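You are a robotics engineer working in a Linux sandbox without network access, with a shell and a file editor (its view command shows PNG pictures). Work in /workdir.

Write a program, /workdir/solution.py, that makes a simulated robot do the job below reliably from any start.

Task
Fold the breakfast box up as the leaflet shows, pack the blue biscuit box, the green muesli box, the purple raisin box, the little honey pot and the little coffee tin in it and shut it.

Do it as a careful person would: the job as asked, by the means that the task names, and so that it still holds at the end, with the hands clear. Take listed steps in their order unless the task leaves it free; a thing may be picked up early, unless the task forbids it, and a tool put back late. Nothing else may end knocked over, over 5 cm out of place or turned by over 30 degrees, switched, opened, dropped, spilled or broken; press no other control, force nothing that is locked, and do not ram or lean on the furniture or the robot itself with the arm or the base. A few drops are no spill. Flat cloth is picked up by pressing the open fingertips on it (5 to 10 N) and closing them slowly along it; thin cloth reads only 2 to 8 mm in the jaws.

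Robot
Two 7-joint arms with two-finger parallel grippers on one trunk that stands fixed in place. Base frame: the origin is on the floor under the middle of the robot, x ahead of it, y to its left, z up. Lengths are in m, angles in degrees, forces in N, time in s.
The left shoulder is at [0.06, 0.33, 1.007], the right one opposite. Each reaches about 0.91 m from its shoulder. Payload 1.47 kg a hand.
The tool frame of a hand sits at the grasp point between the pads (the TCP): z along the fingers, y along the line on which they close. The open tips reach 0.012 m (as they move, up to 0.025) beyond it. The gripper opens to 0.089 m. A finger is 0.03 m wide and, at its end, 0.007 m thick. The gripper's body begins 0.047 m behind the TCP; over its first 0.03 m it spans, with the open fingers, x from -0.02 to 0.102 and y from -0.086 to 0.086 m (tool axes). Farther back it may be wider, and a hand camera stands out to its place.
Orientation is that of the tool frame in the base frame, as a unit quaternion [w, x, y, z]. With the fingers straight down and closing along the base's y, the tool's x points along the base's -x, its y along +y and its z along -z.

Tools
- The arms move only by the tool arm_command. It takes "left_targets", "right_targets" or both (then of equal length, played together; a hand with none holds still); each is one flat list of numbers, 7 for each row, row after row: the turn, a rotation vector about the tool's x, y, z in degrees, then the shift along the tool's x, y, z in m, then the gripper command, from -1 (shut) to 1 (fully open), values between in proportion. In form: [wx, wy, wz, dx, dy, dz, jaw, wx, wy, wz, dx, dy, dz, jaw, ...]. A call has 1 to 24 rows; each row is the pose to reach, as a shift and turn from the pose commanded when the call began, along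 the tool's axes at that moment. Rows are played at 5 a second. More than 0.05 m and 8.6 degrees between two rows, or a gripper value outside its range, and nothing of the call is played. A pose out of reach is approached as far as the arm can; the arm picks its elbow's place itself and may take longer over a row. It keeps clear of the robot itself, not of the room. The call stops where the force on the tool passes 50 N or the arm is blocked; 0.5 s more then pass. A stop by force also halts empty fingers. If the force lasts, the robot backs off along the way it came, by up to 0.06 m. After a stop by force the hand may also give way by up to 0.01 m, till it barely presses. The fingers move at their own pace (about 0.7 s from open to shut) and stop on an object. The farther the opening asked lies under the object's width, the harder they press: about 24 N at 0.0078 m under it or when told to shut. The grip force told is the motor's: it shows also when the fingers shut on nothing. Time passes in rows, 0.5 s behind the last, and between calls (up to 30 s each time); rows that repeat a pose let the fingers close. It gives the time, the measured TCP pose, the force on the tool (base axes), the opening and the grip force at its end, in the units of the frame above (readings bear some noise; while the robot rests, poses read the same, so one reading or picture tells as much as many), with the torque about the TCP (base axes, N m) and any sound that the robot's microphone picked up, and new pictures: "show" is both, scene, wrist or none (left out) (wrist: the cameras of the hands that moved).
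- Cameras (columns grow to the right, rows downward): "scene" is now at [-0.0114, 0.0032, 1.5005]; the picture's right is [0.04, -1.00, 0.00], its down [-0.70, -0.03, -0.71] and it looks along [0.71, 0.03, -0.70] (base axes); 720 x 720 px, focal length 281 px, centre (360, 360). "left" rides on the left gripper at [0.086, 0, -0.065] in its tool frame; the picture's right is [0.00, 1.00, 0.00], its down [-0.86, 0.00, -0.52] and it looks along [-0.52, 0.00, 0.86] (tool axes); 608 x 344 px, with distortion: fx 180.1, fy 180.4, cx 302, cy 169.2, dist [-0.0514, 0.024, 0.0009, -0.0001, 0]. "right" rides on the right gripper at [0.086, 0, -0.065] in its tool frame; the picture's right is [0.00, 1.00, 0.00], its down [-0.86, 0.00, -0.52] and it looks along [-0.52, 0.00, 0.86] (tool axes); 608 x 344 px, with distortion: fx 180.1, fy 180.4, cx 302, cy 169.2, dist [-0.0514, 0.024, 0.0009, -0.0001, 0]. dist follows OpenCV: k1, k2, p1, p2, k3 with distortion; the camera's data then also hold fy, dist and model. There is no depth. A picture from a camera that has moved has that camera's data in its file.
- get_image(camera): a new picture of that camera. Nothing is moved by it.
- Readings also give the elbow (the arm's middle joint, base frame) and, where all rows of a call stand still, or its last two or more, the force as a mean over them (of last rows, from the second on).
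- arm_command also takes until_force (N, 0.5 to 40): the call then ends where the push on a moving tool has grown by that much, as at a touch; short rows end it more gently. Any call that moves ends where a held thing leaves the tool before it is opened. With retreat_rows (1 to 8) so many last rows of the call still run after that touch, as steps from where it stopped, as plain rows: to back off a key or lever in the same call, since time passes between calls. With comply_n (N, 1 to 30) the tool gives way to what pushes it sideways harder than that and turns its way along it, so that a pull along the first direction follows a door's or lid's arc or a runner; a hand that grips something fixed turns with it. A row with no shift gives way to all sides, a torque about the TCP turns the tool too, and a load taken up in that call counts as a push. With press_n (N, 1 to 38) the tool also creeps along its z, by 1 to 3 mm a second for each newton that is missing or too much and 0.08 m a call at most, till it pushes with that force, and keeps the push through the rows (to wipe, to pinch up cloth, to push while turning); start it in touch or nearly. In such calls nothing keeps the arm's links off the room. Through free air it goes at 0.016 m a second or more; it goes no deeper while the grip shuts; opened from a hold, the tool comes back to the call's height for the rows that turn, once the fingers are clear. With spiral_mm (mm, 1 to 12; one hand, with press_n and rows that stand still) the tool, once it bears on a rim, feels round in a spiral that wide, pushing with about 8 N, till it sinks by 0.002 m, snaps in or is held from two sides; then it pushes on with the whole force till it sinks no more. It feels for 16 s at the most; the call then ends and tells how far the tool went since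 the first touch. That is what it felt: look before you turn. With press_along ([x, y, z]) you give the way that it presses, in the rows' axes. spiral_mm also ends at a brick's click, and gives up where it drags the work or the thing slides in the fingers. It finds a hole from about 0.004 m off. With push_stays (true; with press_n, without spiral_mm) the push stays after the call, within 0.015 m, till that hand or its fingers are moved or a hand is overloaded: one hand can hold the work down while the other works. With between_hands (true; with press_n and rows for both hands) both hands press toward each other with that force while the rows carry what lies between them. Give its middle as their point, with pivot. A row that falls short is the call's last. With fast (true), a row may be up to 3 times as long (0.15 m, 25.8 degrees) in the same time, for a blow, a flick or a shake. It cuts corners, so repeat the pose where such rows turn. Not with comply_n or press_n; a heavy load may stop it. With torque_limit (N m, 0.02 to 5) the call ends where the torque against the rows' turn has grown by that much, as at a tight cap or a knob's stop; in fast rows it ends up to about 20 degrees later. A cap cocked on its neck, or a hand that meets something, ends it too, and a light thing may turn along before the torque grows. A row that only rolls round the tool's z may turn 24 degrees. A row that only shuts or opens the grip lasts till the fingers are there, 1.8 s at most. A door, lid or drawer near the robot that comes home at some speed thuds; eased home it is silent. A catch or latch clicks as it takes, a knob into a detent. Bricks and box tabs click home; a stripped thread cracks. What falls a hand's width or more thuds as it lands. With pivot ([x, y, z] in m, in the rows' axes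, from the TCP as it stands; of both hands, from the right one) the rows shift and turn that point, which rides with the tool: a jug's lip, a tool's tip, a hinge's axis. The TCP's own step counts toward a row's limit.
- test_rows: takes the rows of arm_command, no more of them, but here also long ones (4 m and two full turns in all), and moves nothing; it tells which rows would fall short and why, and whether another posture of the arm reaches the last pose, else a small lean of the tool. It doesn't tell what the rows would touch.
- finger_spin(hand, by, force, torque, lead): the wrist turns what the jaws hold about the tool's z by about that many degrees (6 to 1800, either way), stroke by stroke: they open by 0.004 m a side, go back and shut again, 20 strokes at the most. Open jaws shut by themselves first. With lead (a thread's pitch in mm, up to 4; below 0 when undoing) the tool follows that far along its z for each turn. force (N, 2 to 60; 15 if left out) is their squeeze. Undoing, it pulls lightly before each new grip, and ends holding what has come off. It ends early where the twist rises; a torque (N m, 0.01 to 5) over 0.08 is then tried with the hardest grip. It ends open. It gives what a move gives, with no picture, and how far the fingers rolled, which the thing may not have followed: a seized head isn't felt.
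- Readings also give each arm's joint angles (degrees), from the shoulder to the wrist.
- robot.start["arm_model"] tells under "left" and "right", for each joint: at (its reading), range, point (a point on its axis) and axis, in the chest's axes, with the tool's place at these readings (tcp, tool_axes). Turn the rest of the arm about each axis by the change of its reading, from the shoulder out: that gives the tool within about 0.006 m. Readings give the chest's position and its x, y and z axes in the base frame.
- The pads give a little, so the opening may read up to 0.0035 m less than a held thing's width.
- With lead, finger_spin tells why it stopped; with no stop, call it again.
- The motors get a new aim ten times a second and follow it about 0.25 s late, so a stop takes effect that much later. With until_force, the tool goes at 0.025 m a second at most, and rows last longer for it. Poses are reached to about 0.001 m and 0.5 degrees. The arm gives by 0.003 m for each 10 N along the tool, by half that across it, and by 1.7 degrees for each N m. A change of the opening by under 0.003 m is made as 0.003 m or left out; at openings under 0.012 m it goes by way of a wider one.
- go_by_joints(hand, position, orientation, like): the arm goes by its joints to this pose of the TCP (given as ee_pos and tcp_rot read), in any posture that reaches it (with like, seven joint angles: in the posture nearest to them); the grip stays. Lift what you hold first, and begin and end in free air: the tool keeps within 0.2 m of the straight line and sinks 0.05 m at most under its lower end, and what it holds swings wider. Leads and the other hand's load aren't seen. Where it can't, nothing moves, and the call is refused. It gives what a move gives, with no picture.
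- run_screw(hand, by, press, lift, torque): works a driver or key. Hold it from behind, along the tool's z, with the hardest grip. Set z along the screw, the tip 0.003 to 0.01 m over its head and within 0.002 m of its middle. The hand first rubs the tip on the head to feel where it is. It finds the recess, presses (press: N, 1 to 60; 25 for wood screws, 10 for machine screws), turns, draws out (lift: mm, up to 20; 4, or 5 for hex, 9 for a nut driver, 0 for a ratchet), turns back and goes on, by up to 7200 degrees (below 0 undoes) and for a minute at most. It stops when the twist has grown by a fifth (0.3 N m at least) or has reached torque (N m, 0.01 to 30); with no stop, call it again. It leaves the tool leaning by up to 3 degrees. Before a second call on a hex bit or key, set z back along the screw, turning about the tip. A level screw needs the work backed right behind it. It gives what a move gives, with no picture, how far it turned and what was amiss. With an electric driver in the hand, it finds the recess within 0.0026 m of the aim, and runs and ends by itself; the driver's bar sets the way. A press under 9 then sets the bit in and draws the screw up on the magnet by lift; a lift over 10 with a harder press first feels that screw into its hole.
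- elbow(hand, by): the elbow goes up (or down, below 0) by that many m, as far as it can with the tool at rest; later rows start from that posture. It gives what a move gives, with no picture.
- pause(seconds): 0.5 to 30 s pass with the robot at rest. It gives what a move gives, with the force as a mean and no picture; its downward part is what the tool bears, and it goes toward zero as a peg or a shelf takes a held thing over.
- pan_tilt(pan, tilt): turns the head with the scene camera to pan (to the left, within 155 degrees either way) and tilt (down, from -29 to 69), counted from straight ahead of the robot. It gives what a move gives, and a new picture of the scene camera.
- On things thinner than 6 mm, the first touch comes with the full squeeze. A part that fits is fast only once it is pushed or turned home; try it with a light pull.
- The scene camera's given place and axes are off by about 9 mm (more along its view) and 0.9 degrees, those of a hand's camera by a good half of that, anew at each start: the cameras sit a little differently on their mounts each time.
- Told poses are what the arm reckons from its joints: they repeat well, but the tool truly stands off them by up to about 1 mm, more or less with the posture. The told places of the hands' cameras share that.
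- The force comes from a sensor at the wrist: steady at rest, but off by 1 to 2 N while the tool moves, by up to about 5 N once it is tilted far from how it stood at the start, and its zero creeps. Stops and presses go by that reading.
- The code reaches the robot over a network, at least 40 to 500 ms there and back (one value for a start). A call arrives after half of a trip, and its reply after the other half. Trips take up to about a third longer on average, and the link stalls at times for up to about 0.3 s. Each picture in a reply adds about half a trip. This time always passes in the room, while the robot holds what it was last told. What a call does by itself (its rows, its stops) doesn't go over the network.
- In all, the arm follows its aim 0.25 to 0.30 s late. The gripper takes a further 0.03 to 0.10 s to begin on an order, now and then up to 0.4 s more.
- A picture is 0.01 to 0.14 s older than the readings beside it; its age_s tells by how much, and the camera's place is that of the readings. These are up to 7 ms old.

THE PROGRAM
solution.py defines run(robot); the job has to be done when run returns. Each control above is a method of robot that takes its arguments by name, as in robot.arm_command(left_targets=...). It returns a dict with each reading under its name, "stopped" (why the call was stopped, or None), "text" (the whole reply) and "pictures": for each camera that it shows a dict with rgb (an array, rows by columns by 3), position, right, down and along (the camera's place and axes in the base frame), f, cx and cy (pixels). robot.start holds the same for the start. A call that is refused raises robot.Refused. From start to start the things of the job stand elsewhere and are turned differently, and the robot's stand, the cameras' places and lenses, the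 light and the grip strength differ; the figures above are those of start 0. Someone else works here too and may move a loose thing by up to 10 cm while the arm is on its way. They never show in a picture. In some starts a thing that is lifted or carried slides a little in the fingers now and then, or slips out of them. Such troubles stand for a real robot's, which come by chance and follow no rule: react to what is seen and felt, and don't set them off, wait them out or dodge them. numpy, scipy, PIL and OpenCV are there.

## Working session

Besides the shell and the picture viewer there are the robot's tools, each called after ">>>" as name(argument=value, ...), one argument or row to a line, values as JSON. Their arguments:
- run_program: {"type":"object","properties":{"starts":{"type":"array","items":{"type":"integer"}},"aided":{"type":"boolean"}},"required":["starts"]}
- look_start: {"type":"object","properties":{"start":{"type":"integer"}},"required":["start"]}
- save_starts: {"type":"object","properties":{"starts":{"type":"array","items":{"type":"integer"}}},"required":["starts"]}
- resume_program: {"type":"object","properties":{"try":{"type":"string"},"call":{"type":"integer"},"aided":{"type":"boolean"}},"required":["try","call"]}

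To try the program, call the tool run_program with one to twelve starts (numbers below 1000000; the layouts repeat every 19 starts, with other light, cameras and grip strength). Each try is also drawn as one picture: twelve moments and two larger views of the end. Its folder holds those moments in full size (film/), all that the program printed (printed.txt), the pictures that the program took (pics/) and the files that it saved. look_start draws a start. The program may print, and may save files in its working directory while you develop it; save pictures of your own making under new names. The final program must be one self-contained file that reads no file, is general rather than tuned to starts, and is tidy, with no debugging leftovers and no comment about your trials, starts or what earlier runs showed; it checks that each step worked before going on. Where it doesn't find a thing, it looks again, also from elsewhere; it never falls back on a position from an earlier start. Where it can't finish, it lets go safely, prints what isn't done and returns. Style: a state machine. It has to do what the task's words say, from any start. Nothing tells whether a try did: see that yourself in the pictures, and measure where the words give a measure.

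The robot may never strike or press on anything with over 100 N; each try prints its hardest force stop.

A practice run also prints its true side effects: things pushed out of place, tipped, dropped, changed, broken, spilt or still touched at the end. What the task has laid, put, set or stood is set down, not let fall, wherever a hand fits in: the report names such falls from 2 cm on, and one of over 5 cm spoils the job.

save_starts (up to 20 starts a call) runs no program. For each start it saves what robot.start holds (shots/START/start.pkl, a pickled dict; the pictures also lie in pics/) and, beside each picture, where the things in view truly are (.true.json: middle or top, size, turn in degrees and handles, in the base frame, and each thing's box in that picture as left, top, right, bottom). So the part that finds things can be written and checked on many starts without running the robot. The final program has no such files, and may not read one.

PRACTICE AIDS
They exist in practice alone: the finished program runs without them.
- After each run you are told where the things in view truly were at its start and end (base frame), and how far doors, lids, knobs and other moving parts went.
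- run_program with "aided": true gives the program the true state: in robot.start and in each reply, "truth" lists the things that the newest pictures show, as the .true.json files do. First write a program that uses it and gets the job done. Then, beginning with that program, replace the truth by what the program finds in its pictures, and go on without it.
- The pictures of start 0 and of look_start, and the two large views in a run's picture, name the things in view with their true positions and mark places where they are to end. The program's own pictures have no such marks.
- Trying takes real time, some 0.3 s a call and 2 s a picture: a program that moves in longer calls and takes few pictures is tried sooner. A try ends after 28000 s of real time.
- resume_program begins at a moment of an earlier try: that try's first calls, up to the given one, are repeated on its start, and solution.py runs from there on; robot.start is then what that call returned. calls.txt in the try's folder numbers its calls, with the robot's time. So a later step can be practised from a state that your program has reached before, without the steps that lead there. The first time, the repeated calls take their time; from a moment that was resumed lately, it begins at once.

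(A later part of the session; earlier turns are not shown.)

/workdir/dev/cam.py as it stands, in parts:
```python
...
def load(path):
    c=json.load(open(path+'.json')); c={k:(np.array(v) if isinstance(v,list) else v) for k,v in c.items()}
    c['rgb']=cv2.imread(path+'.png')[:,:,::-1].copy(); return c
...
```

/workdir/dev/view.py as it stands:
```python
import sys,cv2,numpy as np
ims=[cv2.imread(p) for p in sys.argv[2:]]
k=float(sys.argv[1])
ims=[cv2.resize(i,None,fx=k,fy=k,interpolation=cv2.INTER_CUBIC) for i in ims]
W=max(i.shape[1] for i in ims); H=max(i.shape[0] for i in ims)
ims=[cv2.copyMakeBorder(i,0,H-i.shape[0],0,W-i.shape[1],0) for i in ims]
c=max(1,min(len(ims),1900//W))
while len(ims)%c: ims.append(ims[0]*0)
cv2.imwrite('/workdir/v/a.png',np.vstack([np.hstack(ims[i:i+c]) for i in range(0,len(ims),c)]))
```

>>> run_program(
  starts=[9,28,47,6,10,11],
  aided=true,
)

```text
start 9: the program ran to its end; ended at 37 s after 18 calls; force stops 1, the hardest at 50 N; side effects: none; picture: runs/032_start9/film.png
truly, at the start (base frame, m): breakfast box middle [0.5, -0.082, 0.741], turned -84.0 degrees; blue biscuit box middle [0.702, 0.236, 0.75], turned 6.0 degrees; breakfast box inside top [0.501, -0.081, 0.743], turned -84.0 degrees; green muesli box middle [0.622, -0.304, 0.75], turned -153.0 degrees; purple raisin box middle [0.582, 0.238, 0.749], turned 155.0 degrees; little honey pot middle [0.535, -0.399, 0.75], turned 70.0 degrees; little coffee tin middle [0.778, 0.092, 0.75], turned -45.0 degrees; breakfast box right front ear middle [0.42, -0.217, 0.741], turned to -0.0 degrees (shut 90.0, open 0.0); breakfast box right side middle [0.512, -0.208, 0.741], turned to 0.0 degrees (shut 90.0, open 0.0); breakfast box front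 wall middle [0.408, -0.091, 0.741], turned to -0.0 degrees (shut 90.0, open 0.0); breakfast box wall top middle [0.38, -0.094, 0.741], turned to -0.0 degrees (shut 90.0, open 0.0); breakfast box left back ear middle [0.578, 0.053, 0.741], turned to 0.0 degrees (shut 90.0, open 0.0); breakfast box inner wall middle [0.352, -0.096, 0.741], turned to -0.0 degrees (shut 90.0, open 0.0); breakfast box left lid wing middle [0.669, 0.051, 0.741], turned to 0.0 degrees (shut 90.0, open 0.0); breakfast box left side middle [0.487, 0.044, 0.741], turned to 0.0 degrees (shut 90.0, open 0.0); breakfast box right back ear middle [0.603, -0.198, 0.741], turned to 0.0 degrees (shut 90.0, open 0.0)
truly, at the end (base frame, m): breakfast box middle [0.51, -0.096, 0.741], turned -84.0 degrees; blue biscuit box middle [0.702, 0.236, 0.75], turned 6.0 degrees; breakfast box inside top [0.512, -0.096, 0.743], turned -84.0 degrees; green muesli box middle [0.622, -0.304, 0.75], turned -153.0 degrees; purple raisin box middle [0.582, 0.238, 0.749], turned 155.0 degrees; little honey pot middle [0.535, -0.399, 0.75], turned 70.0 degrees; little coffee tin middle [0.778, 0.092, 0.75], turned -45.0 degrees; breakfast box back wall middle [0.601, -0.086, 0.741], turned to 0.0 degrees (shut 90.0, open 0.0); breakfast box front wall middle [0.419, -0.106, 0.742], turned to 0.1 degrees (shut 90.0, open 0.0); breakfast box wall top middle [0.39, -0.109, 0.742], turned to -0.1 degrees (shut 90.0, open 0.0); breakfast box left side middle [0.496, 0.03, 0.742], turned to 0.3 degrees (shut 90.0, open 0.0); breakfast box right side middle [0.524, -0.222, 0.742], turned to 0.2 degrees (shut 90.0, open 0.0); breakfast box inner wall middle [0.363, -0.112, 0.742], turned to -0.0 degrees (shut 90.0, open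 0.0); breakfast box left back ear middle [0.587, 0.04, 0.742], turned to 0.1 degrees (shut 90.0, open 0.0); breakfast box left front ear middle [0.404, 0.02, 0.742], turned to 0.2 degrees (shut 90.0, open 0.0); breakfast box right back ear middle [0.614, -0.211, 0.742], turned to 0.3 degrees (shut 90.0, open 0.0)
truly, parts that move: breakfast box right front ear turns from 90 (shut) to 0 (open) degrees: -0 at the start, -0 to 0.2 on the way, 0.2 at the end; breakfast box right side turns from 90 (shut) to 0 (open) degrees: 0 at the start, 0 to 0.2 on the way, 0.2 at the end; breakfast box front wall turns from 90 (shut) to 0 (open) degrees: -0 at the start, -0 to 0.1 on the way, 0.1 at the end; breakfast box wall top turns from 90 (shut) to 0 (open) degrees: -0 at the start, -0.1 to -0 on the way, -0.1 at the end; breakfast box left back ear turns from 90 (shut) to 0 (open) degrees: 0 at the start, 0 to 0.1 on the way, 0.1 at the end; breakfast box inner wall turns from 90 (shut) to 0 (open) degrees: -0 at the start, -0 to -0 on the way, -0 at the end; breakfast box left lid wing turns from 90 (shut) to 0 (open) degrees: 0 at the start, 0 to 0 on the way, 0 at the end; breakfast box left side turns from 90 (shut) to 0 (open) degrees: 0 at the start, 0 to 0.3 on the way, 0.3 at the end

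start 28: the program ran to its end; ended at 33 s after 18 calls; force stops 1, the hardest at 50 N; side effects: none; picture: runs/032_start28/film.png
truly, at the start (base frame, m): breakfast box middle [0.5, -0.082, 0.741], turned -84.0 degrees; blue biscuit box middle [0.702, 0.236, 0.75], turned 6.0 degrees; breakfast box inside top [0.501, -0.081, 0.743], turned -84.0 degrees; green muesli box middle [0.622, -0.304, 0.75], turned -153.0 degrees; purple raisin box middle [0.582, 0.238, 0.749], turned 155.0 degrees; little honey pot middle [0.535, -0.399, 0.75], turned 70.0 degrees; little coffee tin middle [0.778, 0.092, 0.75], turned -45.0 degrees; breakfast box left side middle [0.487, 0.044, 0.741], turned to 0.0 degrees (shut 90.0, open 0.0); breakfast box left front ear middle [0.395, 0.035, 0.741], turned to -0.0 degrees (shut 90.0, open 0.0); breakfast box left back ear middle [0.578, 0.053, 0.741], turned to 0.0 degrees (shut 90.0, open 0.0); breakfast box right front ear middle [0.42, -0.217, 0.741], turned to -0.0 degrees (shut 90.0, open 0.0); breakfast box right side middle [0.512, -0.208, 0.741], turned to 0.0 degrees (shut 90.0, open 0.0); breakfast box wall top middle [0.38, -0.094, 0.741], turned to -0.0 degrees (shut 90.0, open 0.0); breakfast box front wall middle [0.408, -0.091, 0.741], turned to -0.0 degrees (shut 90.0, open 0.0); breakfast box inner wall middle [0.352, -0.096, 0.741], turned to -0.0 degrees (shut 90.0, open 0.0); breakfast box left lid wing middle [0.669, 0.051, 0.741], turned to 0.0 degrees (shut 90.0, open 0.0)
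truly, at the end (base frame, m): breakfast box middle [0.519, -0.098, 0.741], turned -83.0 degrees; blue biscuit box middle [0.702, 0.236, 0.75], turned 6.0 degrees; breakfast box inside top [0.52, -0.097, 0.743], turned -83.0 degrees; green muesli box middle [0.622, -0.304, 0.75], turned -153.0 degrees; purple raisin box middle [0.582, 0.238, 0.749], turned 155.0 degrees; little honey pot middle [0.535, -0.399, 0.75], turned 70.0 degrees; little coffee tin middle [0.778, 0.092, 0.75], turned -45.0 degrees; breakfast box back wall middle [0.61, -0.086, 0.742], turned to 0.0 degrees (shut 90.0, open 0.0); breakfast box front wall middle [0.428, -0.109, 0.742], turned to 0.0 degrees (shut 90.0, open 0.0); breakfast box wall top middle [0.399, -0.112, 0.742], turned to -0.0 degrees (shut 90.0, open 0.0); breakfast box left side middle [0.503, 0.028, 0.742], turned to 0.3 degrees (shut 90.0, open 0.0); breakfast box right side middle [0.534, -0.223, 0.742], turned to 0.2 degrees (shut 90.0, open 0.0); breakfast box inner wall middle [0.372, -0.115, 0.742], turned to -0.0 degrees (shut 90.0, open 0.0); breakfast box left back ear middle [0.594, 0.039, 0.742], turned to 0.4 degrees (shut 90.0, open 0.0); breakfast box left front ear middle [0.411, 0.017, 0.742], turned to 0.2 degrees (shut 90.0, open 0.0); breakfast box right back ear middle [0.625, -0.212, 0.742], turned to 0.1 degrees (shut 90.0, open 0.0)
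truly, parts that move: breakfast box left side turns from 90 (shut) to 0 (open) degrees: 0 at the start, 0 to 0.3 on the way, 0.3 at the end; breakfast box left front ear turns from 90 (shut) to 0 (open) degrees: -0 at the start, -0 to 0.2 on the way, 0.2 at the end; breakfast box left back ear turns from 90 (shut) to 0 (open) degrees: 0 at the start, 0 to 0.4 on the way, 0.4 at the end; breakfast box right front ear turns from 90 (shut) to 0 (open) degrees: -0 at the start, -0 to 0.2 on the way, 0.2 at the end; breakfast box right side turns from 90 (shut) to 0 (open) degrees: 0 at the start, 0 to 0.2 on the way, 0.2 at the end; breakfast box wall top turns from 90 (shut) to 0 (open) degrees: -0 at the start, -0 to -0 on the way, -0 at the end; breakfast box front wall turns from 90 (shut) to 0 (open) degrees: -0 at the start, -0 to 0.1 on the way, 0 at the end; breakfast box inner wall turns from 90 (shut) to 0 (open) degrees: -0 at the start, -0 to -0 on the way, -0 at the end

start 47: the program ran to its end; ended at 34 s after 18 calls; force stops 0; side effects: none; picture: runs/032_start47/film.png
truly, at the start (base frame, m): breakfast box middle [0.5, -0.082, 0.741], turned -84.0 degrees; blue biscuit box middle [0.702, 0.236, 0.75], turned 6.0 degrees; breakfast box inside top [0.501, -0.081, 0.743], turned -84.0 degrees; green muesli box middle [0.622, -0.304, 0.75], turned -153.0 degrees; purple raisin box middle [0.582, 0.238, 0.749], turned 155.0 degrees; little honey pot middle [0.535, -0.399, 0.75], turned 70.0 degrees; little coffee tin middle [0.778, 0.092, 0.75], turned -45.0 degrees; breakfast box right front ear middle [0.42, -0.217, 0.741], turned to -0.0 degrees (shut 90.0, open 0.0); breakfast box right side middle [0.512, -0.208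, 0.741], turned to 0.0 degrees (shut 90.0, open 0.0); breakfast box front wall middle [0.408, -0.091, 0.741], turned to -0.0 degrees (shut 90.0, open 0.0); breakfast box wall top middle [0.38, -0.094, 0.741], turned to -0.0 degrees (shut 90.0, open 0.0); breakfast box inner wall middle [0.352, -0.096, 0.741], turned to -0.0 degrees (shut 90.0, open 0.0); breakfast box right back ear middle [0.603, -0.198, 0.741], turned to 0.0 degrees (shut 90.0, open 0.0); breakfast box back wall middle [0.591, -0.073, 0.741], turned to -0.0 degrees (shut 90.0, open 0.0); breakfast box left front ear middle [0.395, 0.035, 0.741], turned to -0.0 degrees (shut 90.0, open 0.0); breakfast box left side middle [0.487, 0.044, 0.741], turned to 0.0 degrees (shut 90.0, open 0.0)
truly, at the end (base frame, m): breakfast box middle [0.53, -0.093, 0.742], turned -84.0 degrees; blue biscuit box middle [0.702, 0.236, 0.75], turned 6.0 degrees; breakfast box inside top [0.532, -0.093, 0.743], turned -84.0 degrees; green muesli box middle [0.622, -0.304, 0.75], turned -153.0 degrees; purple raisin box middle [0.582, 0.238, 0.749], turned 155.0 degrees; little honey pot middle [0.535, -0.399, 0.75], turned 70.0 degrees; little coffee tin middle [0.778, 0.092, 0.75], turned -45.0 degrees; breakfast box back wall middle [0.622, -0.083, 0.742], turned to -0.0 degrees (shut 90.0, open 0.0); breakfast box front wall middle [0.439, -0.103, 0.741], turned to 0.0 degrees (shut 90.0, open 0.0); breakfast box wall top middle [0.411, -0.106, 0.742], turned to -0.0 degrees (shut 90.0, open 0.0); breakfast box left side middle [0.517, 0.033, 0.742], turned to 0.5 degrees (shut 90.0, open 0.0); breakfast box right side middle [0.544, -0.219, 0.742], turned to 0.2 degrees (shut 90.0, open 0.0); breakfast box inner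 wall middle [0.383, -0.109, 0.742], turned to -0.0 degrees (shut 90.0, open 0.0); breakfast box left back ear middle [0.608, 0.042, 0.742], turned to 0.3 degrees (shut 90.0, open 0.0); breakfast box right back ear middle [0.635, -0.209, 0.742], turned to 0.2 degrees (shut 90.0, open 0.0); breakfast box left front ear middle [0.425, 0.023, 0.742], turned to 0.3 degrees (shut 90.0, open 0.0)
truly, parts that move: breakfast box right front ear turns from 90 (shut) to 0 (open) degrees: -0 at the start, -0 to 0.3 on the way, 0.3 at the end; breakfast box right side turns from 90 (shut) to 0 (open) degrees: 0 at the start, 0 to 0.2 on the way, 0.2 at the end; breakfast box front wall turns from 90 (shut) to 0 (open) degrees: -0 at the start, -0 to -0 on the way, 0 at the end; breakfast box wall top turns from 90 (shut) to 0 (open) degrees: -0 at the start, -0 to -0 on the way, -0 at the end; breakfast box inner wall turns from 90 (shut) to 0 (open) degrees: -0 at the start, -0 to -0 on the way, -0 at the end; breakfast box right back ear turns from 90 (shut) to 0 (open) degrees: 0 at the start, 0 to 0.2 on the way, 0.2 at the end; breakfast box back wall turns from 90 (shut) to 0 (open) degrees: -0 at the start, -0 to 0.1 on the way, -0 at the end; breakfast box left front ear turns from 90 (shut) to 0 (open) degrees: -0 at the start, -0 to 0.3 on the way, 0.3 at the end

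start 6: the program ran to its end; ended at 33 s after 18 calls; force stops 0; side effects: none; picture: runs/032_start6/film.png
truly, at the start (base frame, m): breakfast box middle [0.58, -0.097, 0.741], turned -84.0 degrees; blue biscuit box middle [0.592, 0.131, 0.75], turned -69.0 degrees; breakfast box inside top [0.582, -0.097, 0.743], turned -84.0 degrees; green muesli box middle [0.593, -0.397, 0.75], turned 18.0 degrees; purple raisin box middle [0.689, 0.126, 0.749], turned -171.0 degrees; little honey pot middle [0.67, -0.388, 0.75], turned 150.0 degrees; little coffee tin middle [0.788, 0.119, 0.75], turned 87.0 degrees; breakfast box left front ear middle [0.474, 0.018, 0.741], turned to -0.0 degrees (shut 90.0, open 0.0); breakfast box right front ear middle [0.502, -0.233, 0.741], turned to -0.0 degrees (shut 90.0, open 0.0); breakfast box left side middle [0.566, 0.029, 0.741], turned to 0.0 degrees (shut 90.0, open 0.0); breakfast box inner wall middle [0.433, -0.114, 0.741], turned to -0.0 degrees (shut 90.0, open 0.0); breakfast box wall top middle [0.46, -0.111, 0.741], turned to -0.0 degrees (shut 90.0, open 0.0); breakfast box front wall middle [0.489, -0.108, 0.741], turned to -0.0 degrees (shut 90.0, open 0.0); breakfast box left back ear middle [0.657, 0.038, 0.741], turned to 0.0 degrees (shut 90.0, open 0.0); breakfast box right side middle [0.594, -0.223, 0.741], turned to 0.0 degrees (shut 90.0, open 0.0)
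truly, at the end (base frame, m): breakfast box middle [0.609, -0.108, 0.741], turned -83.0 degrees; blue biscuit box middle [0.592, 0.131, 0.75], turned -69.0 degrees; breakfast box inside top [0.61, -0.108, 0.743], turned -83.0 degrees; green muesli box middle [0.593, -0.397, 0.75], turned 18.0 degrees; purple raisin box middle [0.689, 0.126, 0.749], turned -171.0 degrees; little honey pot middle [0.67, -0.388, 0.75], turned 150.0 degrees; little coffee tin middle [0.788, 0.119, 0.75], turned 87.0 degrees; breakfast box back wall middle [0.7, -0.098, 0.741], turned to 0.0 degrees (shut 90.0, open 0.0); breakfast box front wall middle [0.518, -0.119, 0.742], turned to 0.0 degrees (shut 90.0, open 0.0); breakfast box wall top middle [0.489, -0.122, 0.742], turned to -0.0 degrees (shut 90.0, open 0.0); breakfast box left side middle [0.594, 0.017, 0.742], turned to 0.3 degrees (shut 90.0, open 0.0); breakfast box right side middle [0.623, -0.234, 0.742], turned to 0.2 degrees (shut 90.0, open 0.0); breakfast box inner wall middle [0.462, -0.126, 0.742], turned to -0.0 degrees (shut 90.0, open 0.0); breakfast box left back ear middle [0.685, 0.028, 0.742], turned to 0.3 degrees (shut 90.0, open 0.0); breakfast box left front ear middle [0.502, 0.006, 0.742], turned to 0.0 degrees (shut 90.0, open 0.0); breakfast box right back ear middle [0.714, -0.223, 0.742], turned to 0.3 degrees (shut 90.0, open 0.0)
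truly, parts that move: breakfast box left front ear turns from 90 (shut) to 0 (open) degrees: -0 at the start, -0 to -0 on the way, 0 at the end; breakfast box right front ear turns from 90 (shut) to 0 (open) degrees: -0 at the start, -0 to -0 on the way, 0 at the end; breakfast box left side turns from 90 (shut) to 0 (open) degrees: 0 at the start, 0 to 0.3 on the way, 0.3 at the end; breakfast box inner wall turns from 90 (shut) to 0 (open) degrees: -0 at the start, -0 to -0 on the way, -0 at the end; breakfast box wall top turns from 90 (shut) to 0 (open) degrees: -0 at the start, -0 to -0 on the way, -0 at the end; breakfast box front wall turns from 90 (shut) to 0 (open) degrees: -0 at the start, -0 to 0.1 on the way, 0 at the end; breakfast box left back ear turns from 90 (shut) to 0 (open) degrees: 0 at the start, 0 to 0.3 on the way, 0.3 at the end; breakfast box right side turns from 90 (shut) to 0 (open) degrees: 0 at the start, 0 to 0.2 on the way, 0.2 at the end

start 10: the program ran to its end; ended at 33 s after 18 calls; force stops 0; side effects: none; picture: runs/032_start10/film.png
truly, at the start (base frame, m): breakfast box middle [0.601, -0.032, 0.741], turned -82.0 degrees; blue biscuit box middle [0.603, 0.197, 0.75], turned 65.0 degrees; breakfast box inside top [0.602, -0.031, 0.743], turned -82.0 degrees; green muesli box middle [0.589, -0.287, 0.75], turned 80.0 degrees; purple raisin box middle [0.811, 0.197, 0.749], turned -107.0 degrees; little honey pot middle [0.716, -0.296, 0.75], turned -3.0 degrees; little coffee tin middle [0.605, 0.285, 0.75], turned -61.0 degrees; breakfast box right front ear middle [0.526, -0.169, 0.741], turned to -0.0 degrees (shut 90.0, open 0.0); breakfast box right side middle [0.618, -0.157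, 0.741], turned to 0.0 degrees (shut 90.0, open 0.0); breakfast box left front ear middle [0.492, 0.082, 0.741], turned to -0.0 degrees (shut 90.0, open 0.0); breakfast box left side middle [0.584, 0.094, 0.741], turned to 0.0 degrees (shut 90.0, open 0.0); breakfast box right back ear middle [0.708, -0.145, 0.741], turned to 0.0 degrees (shut 90.0, open 0.0); breakfast box front wall middle [0.51, -0.044, 0.741], turned to -0.0 degrees (shut 90.0, open 0.0); breakfast box wall top middle [0.482, -0.048, 0.741], turned to -0.0 degrees (shut 90.0, open 0.0); breakfast box left back ear middle [0.675, 0.106, 0.741], turned to 0.0 degrees (shut 90.0, open 0.0); breakfast box inner wall middle [0.454, -0.051, 0.741], turned to -0.0 degrees (shut 90.0, open 0.0)
truly, at the end (base frame, m): breakfast box middle [0.633, -0.041, 0.742], turned -82.0 degrees; blue biscuit box middle [0.603, 0.197, 0.75], turned 65.0 degrees; breakfast box inside top [0.635, -0.041, 0.743], turned -82.0 degrees; green muesli box middle [0.589, -0.287, 0.75], turned 80.0 degrees; purple raisin box middle [0.811, 0.197, 0.749], turned -107.0 degrees; little honey pot middle [0.716, -0.296, 0.75], turned -3.0 degrees; little coffee tin middle [0.605, 0.285, 0.75], turned -61.0 degrees; breakfast box back wall middle [0.724, -0.028, 0.742], turned to -0.0 degrees (shut 90.0, open 0.0); breakfast box front wall middle [0.542, -0.054, 0.742], turned to 0.0 degrees (shut 90.0, open 0.0); breakfast box wall top middle [0.514, -0.058, 0.742], turned to 0.0 degrees (shut 90.0, open 0.0); breakfast box left side middle [0.615, 0.084, 0.742], turned to 0.3 degrees (shut 90.0, open 0.0); breakfast box right side middle [0.651, -0.167, 0.742], turned to 0.2 degrees (shut 90.0, open 0.0); breakfast box inner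 wall middle [0.486, -0.062, 0.742], turned to 0.0 degrees (shut 90.0, open 0.0); breakfast box left back ear middle [0.705, 0.097, 0.742], turned to 0.1 degrees (shut 90.0, open 0.0); breakfast box left front ear middle [0.523, 0.071, 0.742], turned to 0.2 degrees (shut 90.0, open 0.0); breakfast box right back ear middle [0.741, -0.153, 0.742], turned to 0.3 degrees (shut 90.0, open 0.0)
truly, parts that move: breakfast box right front ear turns from 90 (shut) to 0 (open) degrees: -0 at the start, -0 to -0 on the way, 0 at the end; breakfast box right side turns from 90 (shut) to 0 (open) degrees: 0 at the start, 0 to 0.2 on the way, 0.2 at the end; breakfast box left front ear turns from 90 (shut) to 0 (open) degrees: -0 at the start, -0 to 0.2 on the way, 0.2 at the end; breakfast box left side turns from 90 (shut) to 0 (open) degrees: 0 at the start, 0 to 0.3 on the way, 0.3 at the end; breakfast box right back ear turns from 90 (shut) to 0 (open) degrees: 0 at the start, 0 to 0.3 on the way, 0.3 at the end; breakfast box front wall turns from 90 (shut) to 0 (open) degrees: -0 at the start, -0 to 0.1 on the way, 0 at the end; breakfast box wall top turns from 90 (shut) to 0 (open) degrees: -0 at the start, -0 to -0 on the way, 0 at the end; breakfast box left back ear turns from 90 (shut) to 0 (open) degrees: 0 at the start, 0 to 0.1 on the way, 0.1 at the end

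start 11: the program ran to its end; ended at 35 s after 18 calls; force stops 1, the hardest at 50 N; side effects: none; picture: runs/032_start11/film.png
truly, at the start (base frame, m): breakfast box middle [0.586, 0.031, 0.741], turned -98.0 degrees; blue biscuit box middle [0.504, 0.311, 0.75], turned 95.0 degrees; breakfast box inside top [0.588, 0.031, 0.743], turned -98.0 degrees; green muesli box middle [0.773, -0.315, 0.75], turned 84.0 degrees; purple raisin box middle [0.711, 0.213, 0.749], turned 43.0 degrees; little honey pot middle [0.785, -0.402, 0.75], turned -39.0 degrees; little coffee tin middle [0.635, 0.349, 0.75], turned -98.0 degrees
truly, at the end (base frame, m): breakfast box middle [0.592, 0.024, 0.742], turned -97.0 degrees; blue biscuit box middle [0.504, 0.311, 0.75], turned 95.0 degrees; breakfast box inside top [0.594, 0.023, 0.743], turned -97.0 degrees; green muesli box middle [0.773, -0.315, 0.75], turned 84.0 degrees; purple raisin box middle [0.711, 0.213, 0.749], turned 43.0 degrees; little honey pot middle [0.785, -0.402, 0.75], turned -39.0 degrees; little coffee tin middle [0.635, 0.349, 0.75], turned -98.0 degrees; breakfast box back wall middle [0.683, 0.012, 0.742], turned to -0.0 degrees (shut 90.0, open 0.0); breakfast box front wall middle [0.501, 0.035, 0.742], turned to 0.0 degrees (shut 90.0, open 0.0); breakfast box wall top middle [0.473, 0.039, 0.742], turned to 0.0 degrees (shut 90.0, open 0.0); breakfast box left side middle [0.608, 0.149, 0.742], turned to 0.1 degrees (shut 90.0, open 0.0); breakfast box right side middle [0.576, -0.102, 0.742], turned to 0.1 degrees (shut 90.0, open 0.0); breakfast box inner wall middle [0.445, 0.042, 0.742], turned to 0.0 degrees (shut 90.0, open 0.0); breakfast box left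 back ear middle [0.698, 0.138, 0.742], turned to 0.2 degrees (shut 90.0, open 0.0); breakfast box left front ear middle [0.516, 0.161, 0.742], turned to 0.0 degrees (shut 90.0, open 0.0); breakfast box right back ear middle [0.667, -0.113, 0.742], turned to 0.1 degrees (shut 90.0, open 0.0)
truly, parts that move: breakfast box right front ear turns from 90 (shut) to 0 (open) degrees: -0 at the start, -0 to -0 on the way, 0 at the end; breakfast box right side turns from 90 (shut) to 0 (open) degrees: 0 at the start, 0 to 0.1 on the way, 0.1 at the end; breakfast box left side turns from 90 (shut) to 0 (open) degrees: 0 at the start, 0 to 0.1 on the way, 0.1 at the end; breakfast box left back ear turns from 90 (shut) to 0 (open) degrees: 0 at the start, 0 to 0.2 on the way, 0.2 at the end; breakfast box left front ear turns from 90 (shut) to 0 (open) degrees: -0 at the start, -0 to -0 on the way, 0 at the end; breakfast box front wall turns from 90 (shut) to 0 (open) degrees: -0 at the start, -0 to -0 on the way, 0 at the end; breakfast box back wall turns from 90 (shut) to 0 (open) degrees: -0 at the start, -0 to -0 on the way, -0 at the end; breakfast box wall top turns from 90 (shut) to 0 (open) degrees: -0 at the start, -0 to -0 on the way, 0 at the end
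```

```bash
cd /workdir; cat log.txt
```

```text
slow: 26mm 0deg mu0.43 N9 | fast: 24mm 0deg mu0.38 N13 | hard: 18mm 0deg mu0.16 N3 | turn: 3mm 1deg mu0.13 N10
slow: 27mm 0deg mu0.37 N10 | fast: 21mm 0deg mu0.41 N9 | hard: 4mm 0deg mu0.49 N4 | turn: 3mm 1deg mu0.27 N9
slow: 26mm 0deg mu0.43 N8 | fast: 24mm 0deg mu0.38 N10 | hard: 10mm 0deg mu0.23 N3 | turn: 3mm 0deg mu0.22 N10
slow: 27mm 0deg mu0.43 N9 | fast: 22mm 0deg mu0.43 N8 | hard: 27mm 0deg mu0.37 N21 | turn: 3mm 0deg mu0.17 N9
slow: 26mm 0deg mu0.44 N9 | fast: 22mm 0deg mu0.46 N8 | hard: 26mm 0deg mu0.38 N18 | turn: 2mm 1deg mu0.21 N9
slow: 27mm 0deg mu0.41 N9 | fast: 22mm 0deg mu0.42 N8 | hard: 27mm 0deg mu0.39 N20 | turn: 2mm 0deg mu0.31 N9
```

```bash
cd /workdir; cut -c1-220 runs/032_start9/calls.txt; python3 - <<'EOF'
import pickle
st=pickle.load(open('/workdir/runs/032_start9/states.pkl','rb'))
for k in (11,12,13,14):
    l=pickle.loads(st[k])[-1]; print(k,l['stopped'],l['left_ee_pos'],l['left_contact_force'],l['left_grip_width'])
print(pickle.loads(st[13])[-1]['text'])
import pickle
s=pickle.load(open('/workdir/shots/9/start.pkl','rb')); print([ (k,type(v).__name__) for k,v in s.items()]); print(s['text'][-1500:])
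EOF
```

```text
1 3.4 s go_by_joints
2 8.5 s go_by_joints
3 10.7 s arm_command
4 12.2 s arm_command
5 16.0 s arm_command
6 17.3 s arm_command
7 18.9 s arm_command
8 20.3 s arm_command
9 21.8 s arm_command
10 23.8 s arm_command
11 25.5 s arm_command
12 27.5 s arm_command
13 29.1 s arm_command
14 31.1 s arm_command
15 32.6 s arm_command
16 34.0 s arm_command
17 35.7 s arm_command
18 36.9 s arm_command
11 None [0.502, -0.0877, 0.7574] [-0.3, 0.2, -0.2] 0.0887
12 None [0.5043, -0.0913, 0.7543] [-7.5, 6.7, 27.1] 0.0893
13 stopped in row 4 (left hand): the force on the tool passed its limit at 50 N (the readings are from after the stop); the commanded pose is now the measured one [0.5122, -0.0938, 0.7546] [-0.6, 0.0, 2.6] 0.0893
14 None [0.5317, -0.0843, 0.8004] [-0.2, -0.2, -0.2] 0.0887
clock: 29.1
left_ee_pos: [0.5122, -0.0938, 0.7546]
left_tcp_rot: [-0.001, 0.999, 0.051, 0.001]
left_contact_force: [-0.6, 0.0, 2.6]
left_ft_torque: [0.05, 0.02, 0.01]
left_grip_width: 0.0893
left_grip_force: 0.9
left_joint angles: [41.7, 44.2, 1.9, 89.3, -2.0, 46.6, 50.3]
left_elbow: [0.239, 0.1682, 1.181]
right_ee_pos: [0.4, -0.4, 1.0121]
right_tcp_rot: [0.001, 1.0, -0.001, 0.0]
right_contact_force: [0.0, -0.1, -0.2]
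right_ft_torque: [0.01, -0.01, 0.0]
right_grip_width: 0.0887
right_grip_force: 0.0
right_joint angles: [-10.9, -25.4, -0.6, 133.9, -0.3, 71.5, -11.2]
right_elbow: [-0.0169, -0.316, 1.2939]
left joints allow a turn about the tool's z of: [250.0, -150.0]
chest position: [0.0, 0.0001, 1.007]
chest axes: [[1.0, 0.0, 0.0], [0.0, 1.0, 0.0], [0.0, 0.0, 1.0]]
head pan, tilt: [-5.7, 50.5]
stops so far: 1, the hardest at 50 N
stopped in row 4 (left hand): the force on the tool passed its limit at 50 N (the readings are from after the stop); the commanded pose is now the measured one
[('stopped', 'NoneType'), ('text', 'str'), ('clock', 'float'), ('left_ee_pos', 'list'), ('left_tcp_rot', 'list'), ('left_contact_force', 'list'), ('left_ft_torque', 'list'), ('left_grip_width', 'float'), ('left_grip_force', 'float'), ('left_joint angles', 'list'), ('left_elbow', 'list'), ('right_ee_pos', 'list'), ('right_tcp_rot', 'list'), ('right_contact_force', 'list'), ('right_ft_torque', 'list'), ('right_grip_width', 'float'), ('right_grip_force', 'float'), ('right_joint angles', 'list'), ('right_elbow', 'list'), ('chest position', 'list'), ('chest axes', 'list'), ('head pan, tilt', 'list'), ('pictures', 'dict'), ('arm_model', 'dict')]
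clock: 0.0
left_ee_pos: [0.5941, 0.2288, 0.9863]
left_tcp_rot: [0.0, 0.0, 1.0, 0.0]
left_contact_force: [0.0, 0.0, 0.0]
left_ft_torque: [0.0, 0.0, 0.0]
left_grip_width: 0.0887
left_grip_force: 0.1
left_joint angles: [-25.1, 17.3, 41.3, 96.6, -12.0, 70.6, -161.0]
left_elbow: [0.1879, 0.3509, 1.275]
right_ee_pos: [0.4167, -0.2012, 1.0182]
right_tcp_rot: [-0.001, 0.0, 1.0, -0.002]
right_contact_force: [0.0, 0.0, 0.0]
right_ft_torque: [0.0, 0.0, 0.0]
right_grip_width: 0.0887
right_grip_force: 0.1
right_joint angles: [80.1, -31.6, -48.9, 126.4, -24.0, 77.0, -138.5]
right_elbow: [0.078, -0.4589, 1.275]
chest position: [-0.0, -0.0, 1.007]
chest axes: [[1.0, 0.0, 0.0], [0.0, 1.0, 0.0], [0.0, 0.0, 1.0]]
head pan, tilt: [-5.7, 50.5]
```

```bash
cd /workdir; ls runs/012_start9/pics runs/020_start9/pics runs/021_start9/pics runs/010_start9/pics | grep png; cat runs/010_start9/pics/*left.json | head -30; python3 dev/view.py 1 $(ls runs/010_start9/pics/*left.png | tail -3) $(ls runs/012_start9/pics/*left.png | tail -1) $(ls runs/012_start9/pics/*right.png | tail -1) $(ls runs/020_start9/pics/*right.png | tail -1)
```

```text
000_left.png
000_right.png
000_scene.png
005_left.png
006_left.png
007_left.png
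000_left.png
000_right.png
000_scene.png
071_scene.png
072_left.png
073_right.png
144_left.png
156_right.png
158_right.png
178_left.png
192_scene.png
{"position": [0.5072, 0.2295, 1.0509], "right": [-0.0002, 1.0, 0.0008], "down": [0.856, -0.0002, 0.517], "along": [0.517, 0.0008, -0.856], "f": 180.1, "cx": 302.0, "cy": 169.2, "fy": 180.4, "dist": [-0.0514, 0.024, 0.0009, -0.0001, 0], "model": "radial", "age_s": 0.041}{"position": [0.3861, 0.045, 0.8833], "right": [0.9948, 0.1017, -0.0006], "down": [0.0647, -0.6274, 0.776], "along": [0.0786, -0.7721, -0.6307], "f": 180.1, "cx": 302.0, "cy": 169.2, "fy": 180.4, "dist": [-0.0514, 0.024, 0.0009, -0.0001, 0], "model": "radial", "age_s": 0.036}{"position": [0.5059, 0.0573, 0.8824], "right": [0.995, 0.1004, -0.0044], "down": [0.0667, -0.6274, 0.7758], "along": [0.0751, -0.7722, -0.631], "f": 180.1, "cx": 302.0, "cy": 169.2, "fy": 180.4, "dist": [-0.0514, 0.024, 0.0009, -0.0001, 0], "model": "radial", "age_s": 0.017}{"position": [0.6314, 0.1002, 0.8836], "right": [0.995, 0.1004, -0.0025], "down": [0.0651, -0.6262, 0.7769], "along": [0.0764, -0.7731, -0.6296], "f": 180.1, "cx": 302.0, "cy": 169.2, "fy": 180.4, "dist": [-0.0514, 0.024, 0.0009, -0.0001, 0], "model": "radial", "age_s": 0.03}
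```

View /workdir/v/a.png

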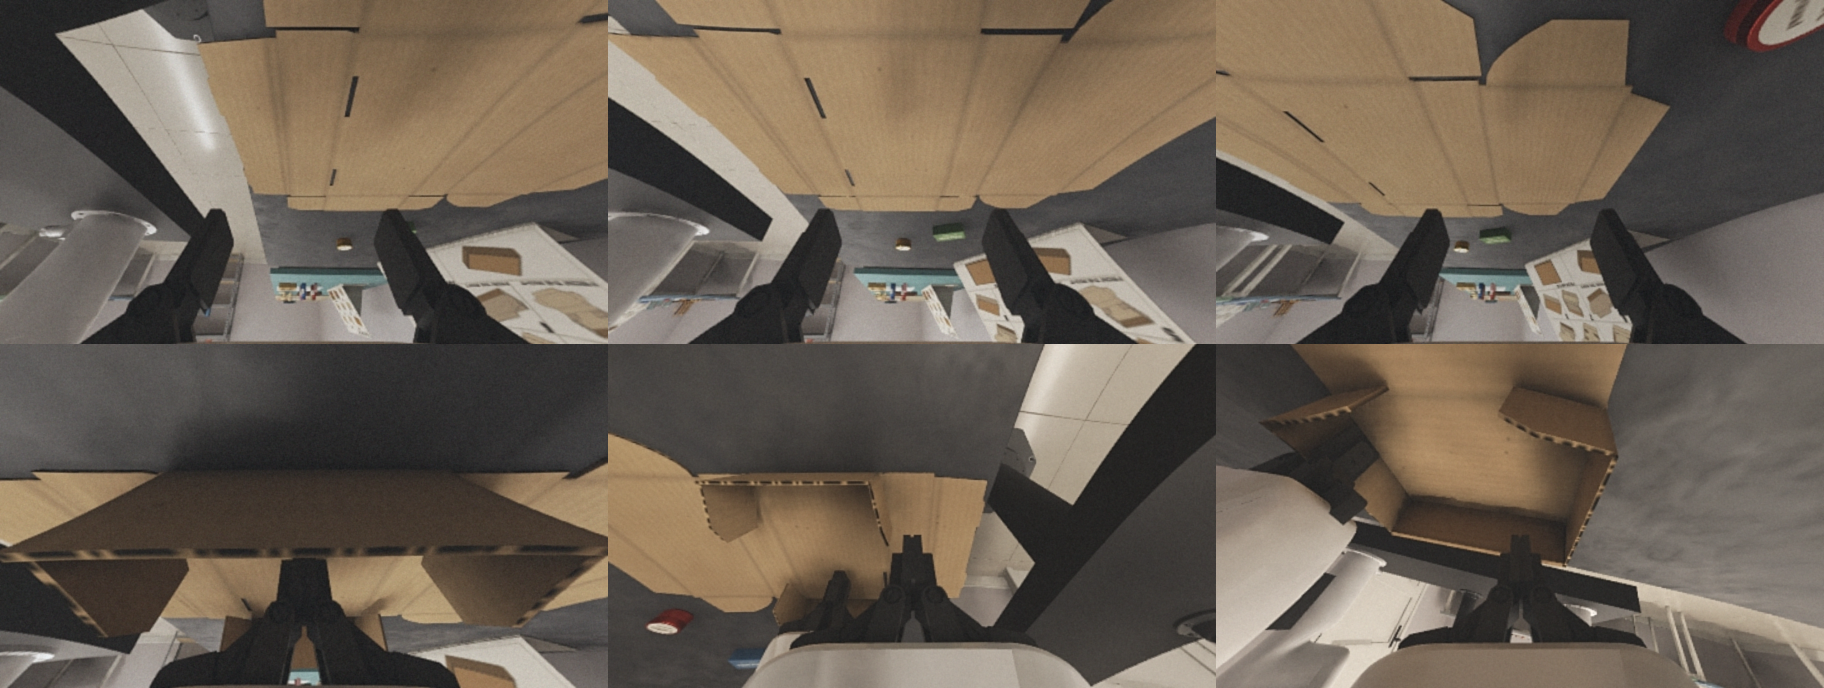

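```bash
cd /workdir; python3 - <<'EOF'
import pickle,numpy as np
for s in range(19):
    d=pickle.load(open(f'shots/{s}/start.pkl','rb')); c=d['pictures']['scene']
    print(s,np.round(d['left_ee_pos'],2),np.round(d['right_ee_pos'],2),[int(d[h+'_joint angles'][i]) for h in ('left','right') for i in (2,6)],d['head pan, tilt'],round(c['f']),c['rgb'].shape[:2],'dist' in c, round(d['pictures']['left']['f']),np.round(d['chest position'],3))
print(d['arm_model']['left']['range'], d['pictures']['left'].keys())
EOF
python3 dev/view.py 0.66 shots/4/pics/000_scene.png shots/13/pics/000_scene.png shots/17/pics/000_scene.png shots/7/pics/000_scene.png
```

```text
0 [0.48 0.63 0.99] [ 0.38 -0.26  1.08] [-43, 138, -40, -138] [2.0, 44.7] 281 (720, 720) False 180 [ 0.    -0.     1.007]
1 [0.45 0.12 1.03] [ 0.41 -0.21  1.03] [-11, -149, -47, -137] [-9.0, 51.5] 288 (720, 720) False 180 [-0.     0.     1.007]
2 [0.32 0.64 1.07] [ 0.44 -0.14  1.03] [6, 128, -50, -142] [0.5, 48.6] 275 (720, 720) False 180 [0.    0.    1.007]
3 [0.36 0.29 1.08] [ 0.44 -0.13  1.03] [-34, -145, -22, -149] [5.7, 42.0] 368 (720, 720) False 180 [ 0.    -0.     1.007]
4 [0.38 0.08 1.07] [ 0.37 -0.28  1.08] [-4, -141, -32, -147] [-12.3, 47.8] 343 (720, 720) False 180 [ 0.    -0.     1.007]
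5 [0.45 0.12 1.03] [ 0.49 -0.26  1.  ] [-11, -150, -62, -159] [1.3, 56.8] 292 (720, 720) False 180 [-0.     0.     1.007]
6 [0.44 0.15 1.05] [ 0.38 -0.27  1.07] [-13, -152, -40, -139] [-2.7, 42.1] 331 (720, 720) False 180 [0.    0.    1.007]
7 [0.3  0.65 1.06] [ 0.45 -0.12  1.03] [-18, 131, -13, -149] [1.2, 44.0] 285 (720, 720) False 180 [-0.    -0.     1.007]
8 [0.48 0.23 0.98] [ 0.44 -0.13  0.99] [-69, -145, -18, -150] [1.5, 51.6] 310 (720, 720) False 180 [-0.    -0.     1.007]
9 [0.59 0.23 0.99] [ 0.42 -0.2   1.02] [41, -161, -48, -138] [-5.7, 50.5] 273 (720, 720) False 180 [-0.    -0.     1.007]
10 [0.47 0.25 0.98] [ 0.57 -0.26  1.  ] [-66, -144, 88, -146] [-8.3, 37.6] 305 (720, 720) False 180 [ 0.    -0.     1.007]
11 [0.34 0.62 1.06] [ 0.45 -0.66  0.99] [7, 132, -2, 139] [1.3, 51.6] 340 (720, 720) False 180 [ 0.    -0.     1.007]
12 [0.38 0.11 1.08] [ 0.4  -0.23  1.05] [-21, -138, -44, -138] [-7.3, 47.8] 370 (720, 720) False 180 [ 0.    -0.     1.007]
13 [0.46 0.08 1.01] [ 0.47 -0.3   1.04] [3, -147, -52, -158] [-4.1, 53.4] 337 (720, 720) False 180 [ 0.    -0.     1.007]
14 [0.33 0.63 1.02] [ 0.43 -0.17  1.01] [7, 130, -50, -139] [4.4, 59.2] 370 (720, 720) False 180 [0.    0.    1.007]
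15 [0.45 0.11 1.02] [ 0.38 -0.27  1.07] [2, -150, -40, -139] [-13.4, 54.0] 308 (720, 720) False 180 [ 0.    -0.     1.007]
16 [0.49 0.32 0.98] [ 0.38 -0.1   1.07] [-65, -160, -11, -141] [2.5, 52.2] 334 (720, 720) False 180 [ 0.    -0.     1.007]
17 [0.47 0.25 1.02] [ 0.44 -0.13  0.98] [-62, -145, -18, -150] [14.7, 54.2] 312 (720, 720) False 180 [-0.     0.     1.007]
18 [ 0.46 -0.    1.03] [ 0.26 -0.68  1.08] [16, -138, 3, 118] [-17.9, 56.6] 297 (720, 720) False 180 [-0.     0.     1.007]
[[-175.0, 175.0], [-116.0, 118.0], [-175.0, 175.0], [-3.0, 181.0], [-175.0, 175.0], [-95.0, 178.0], [-175.0, 175.0]] dict_keys(['position', 'right', 'down', 'along', 'f', 'cx', 'cy', 'fy', 'dist', 'model', 'age_s', 'rgb'])
```

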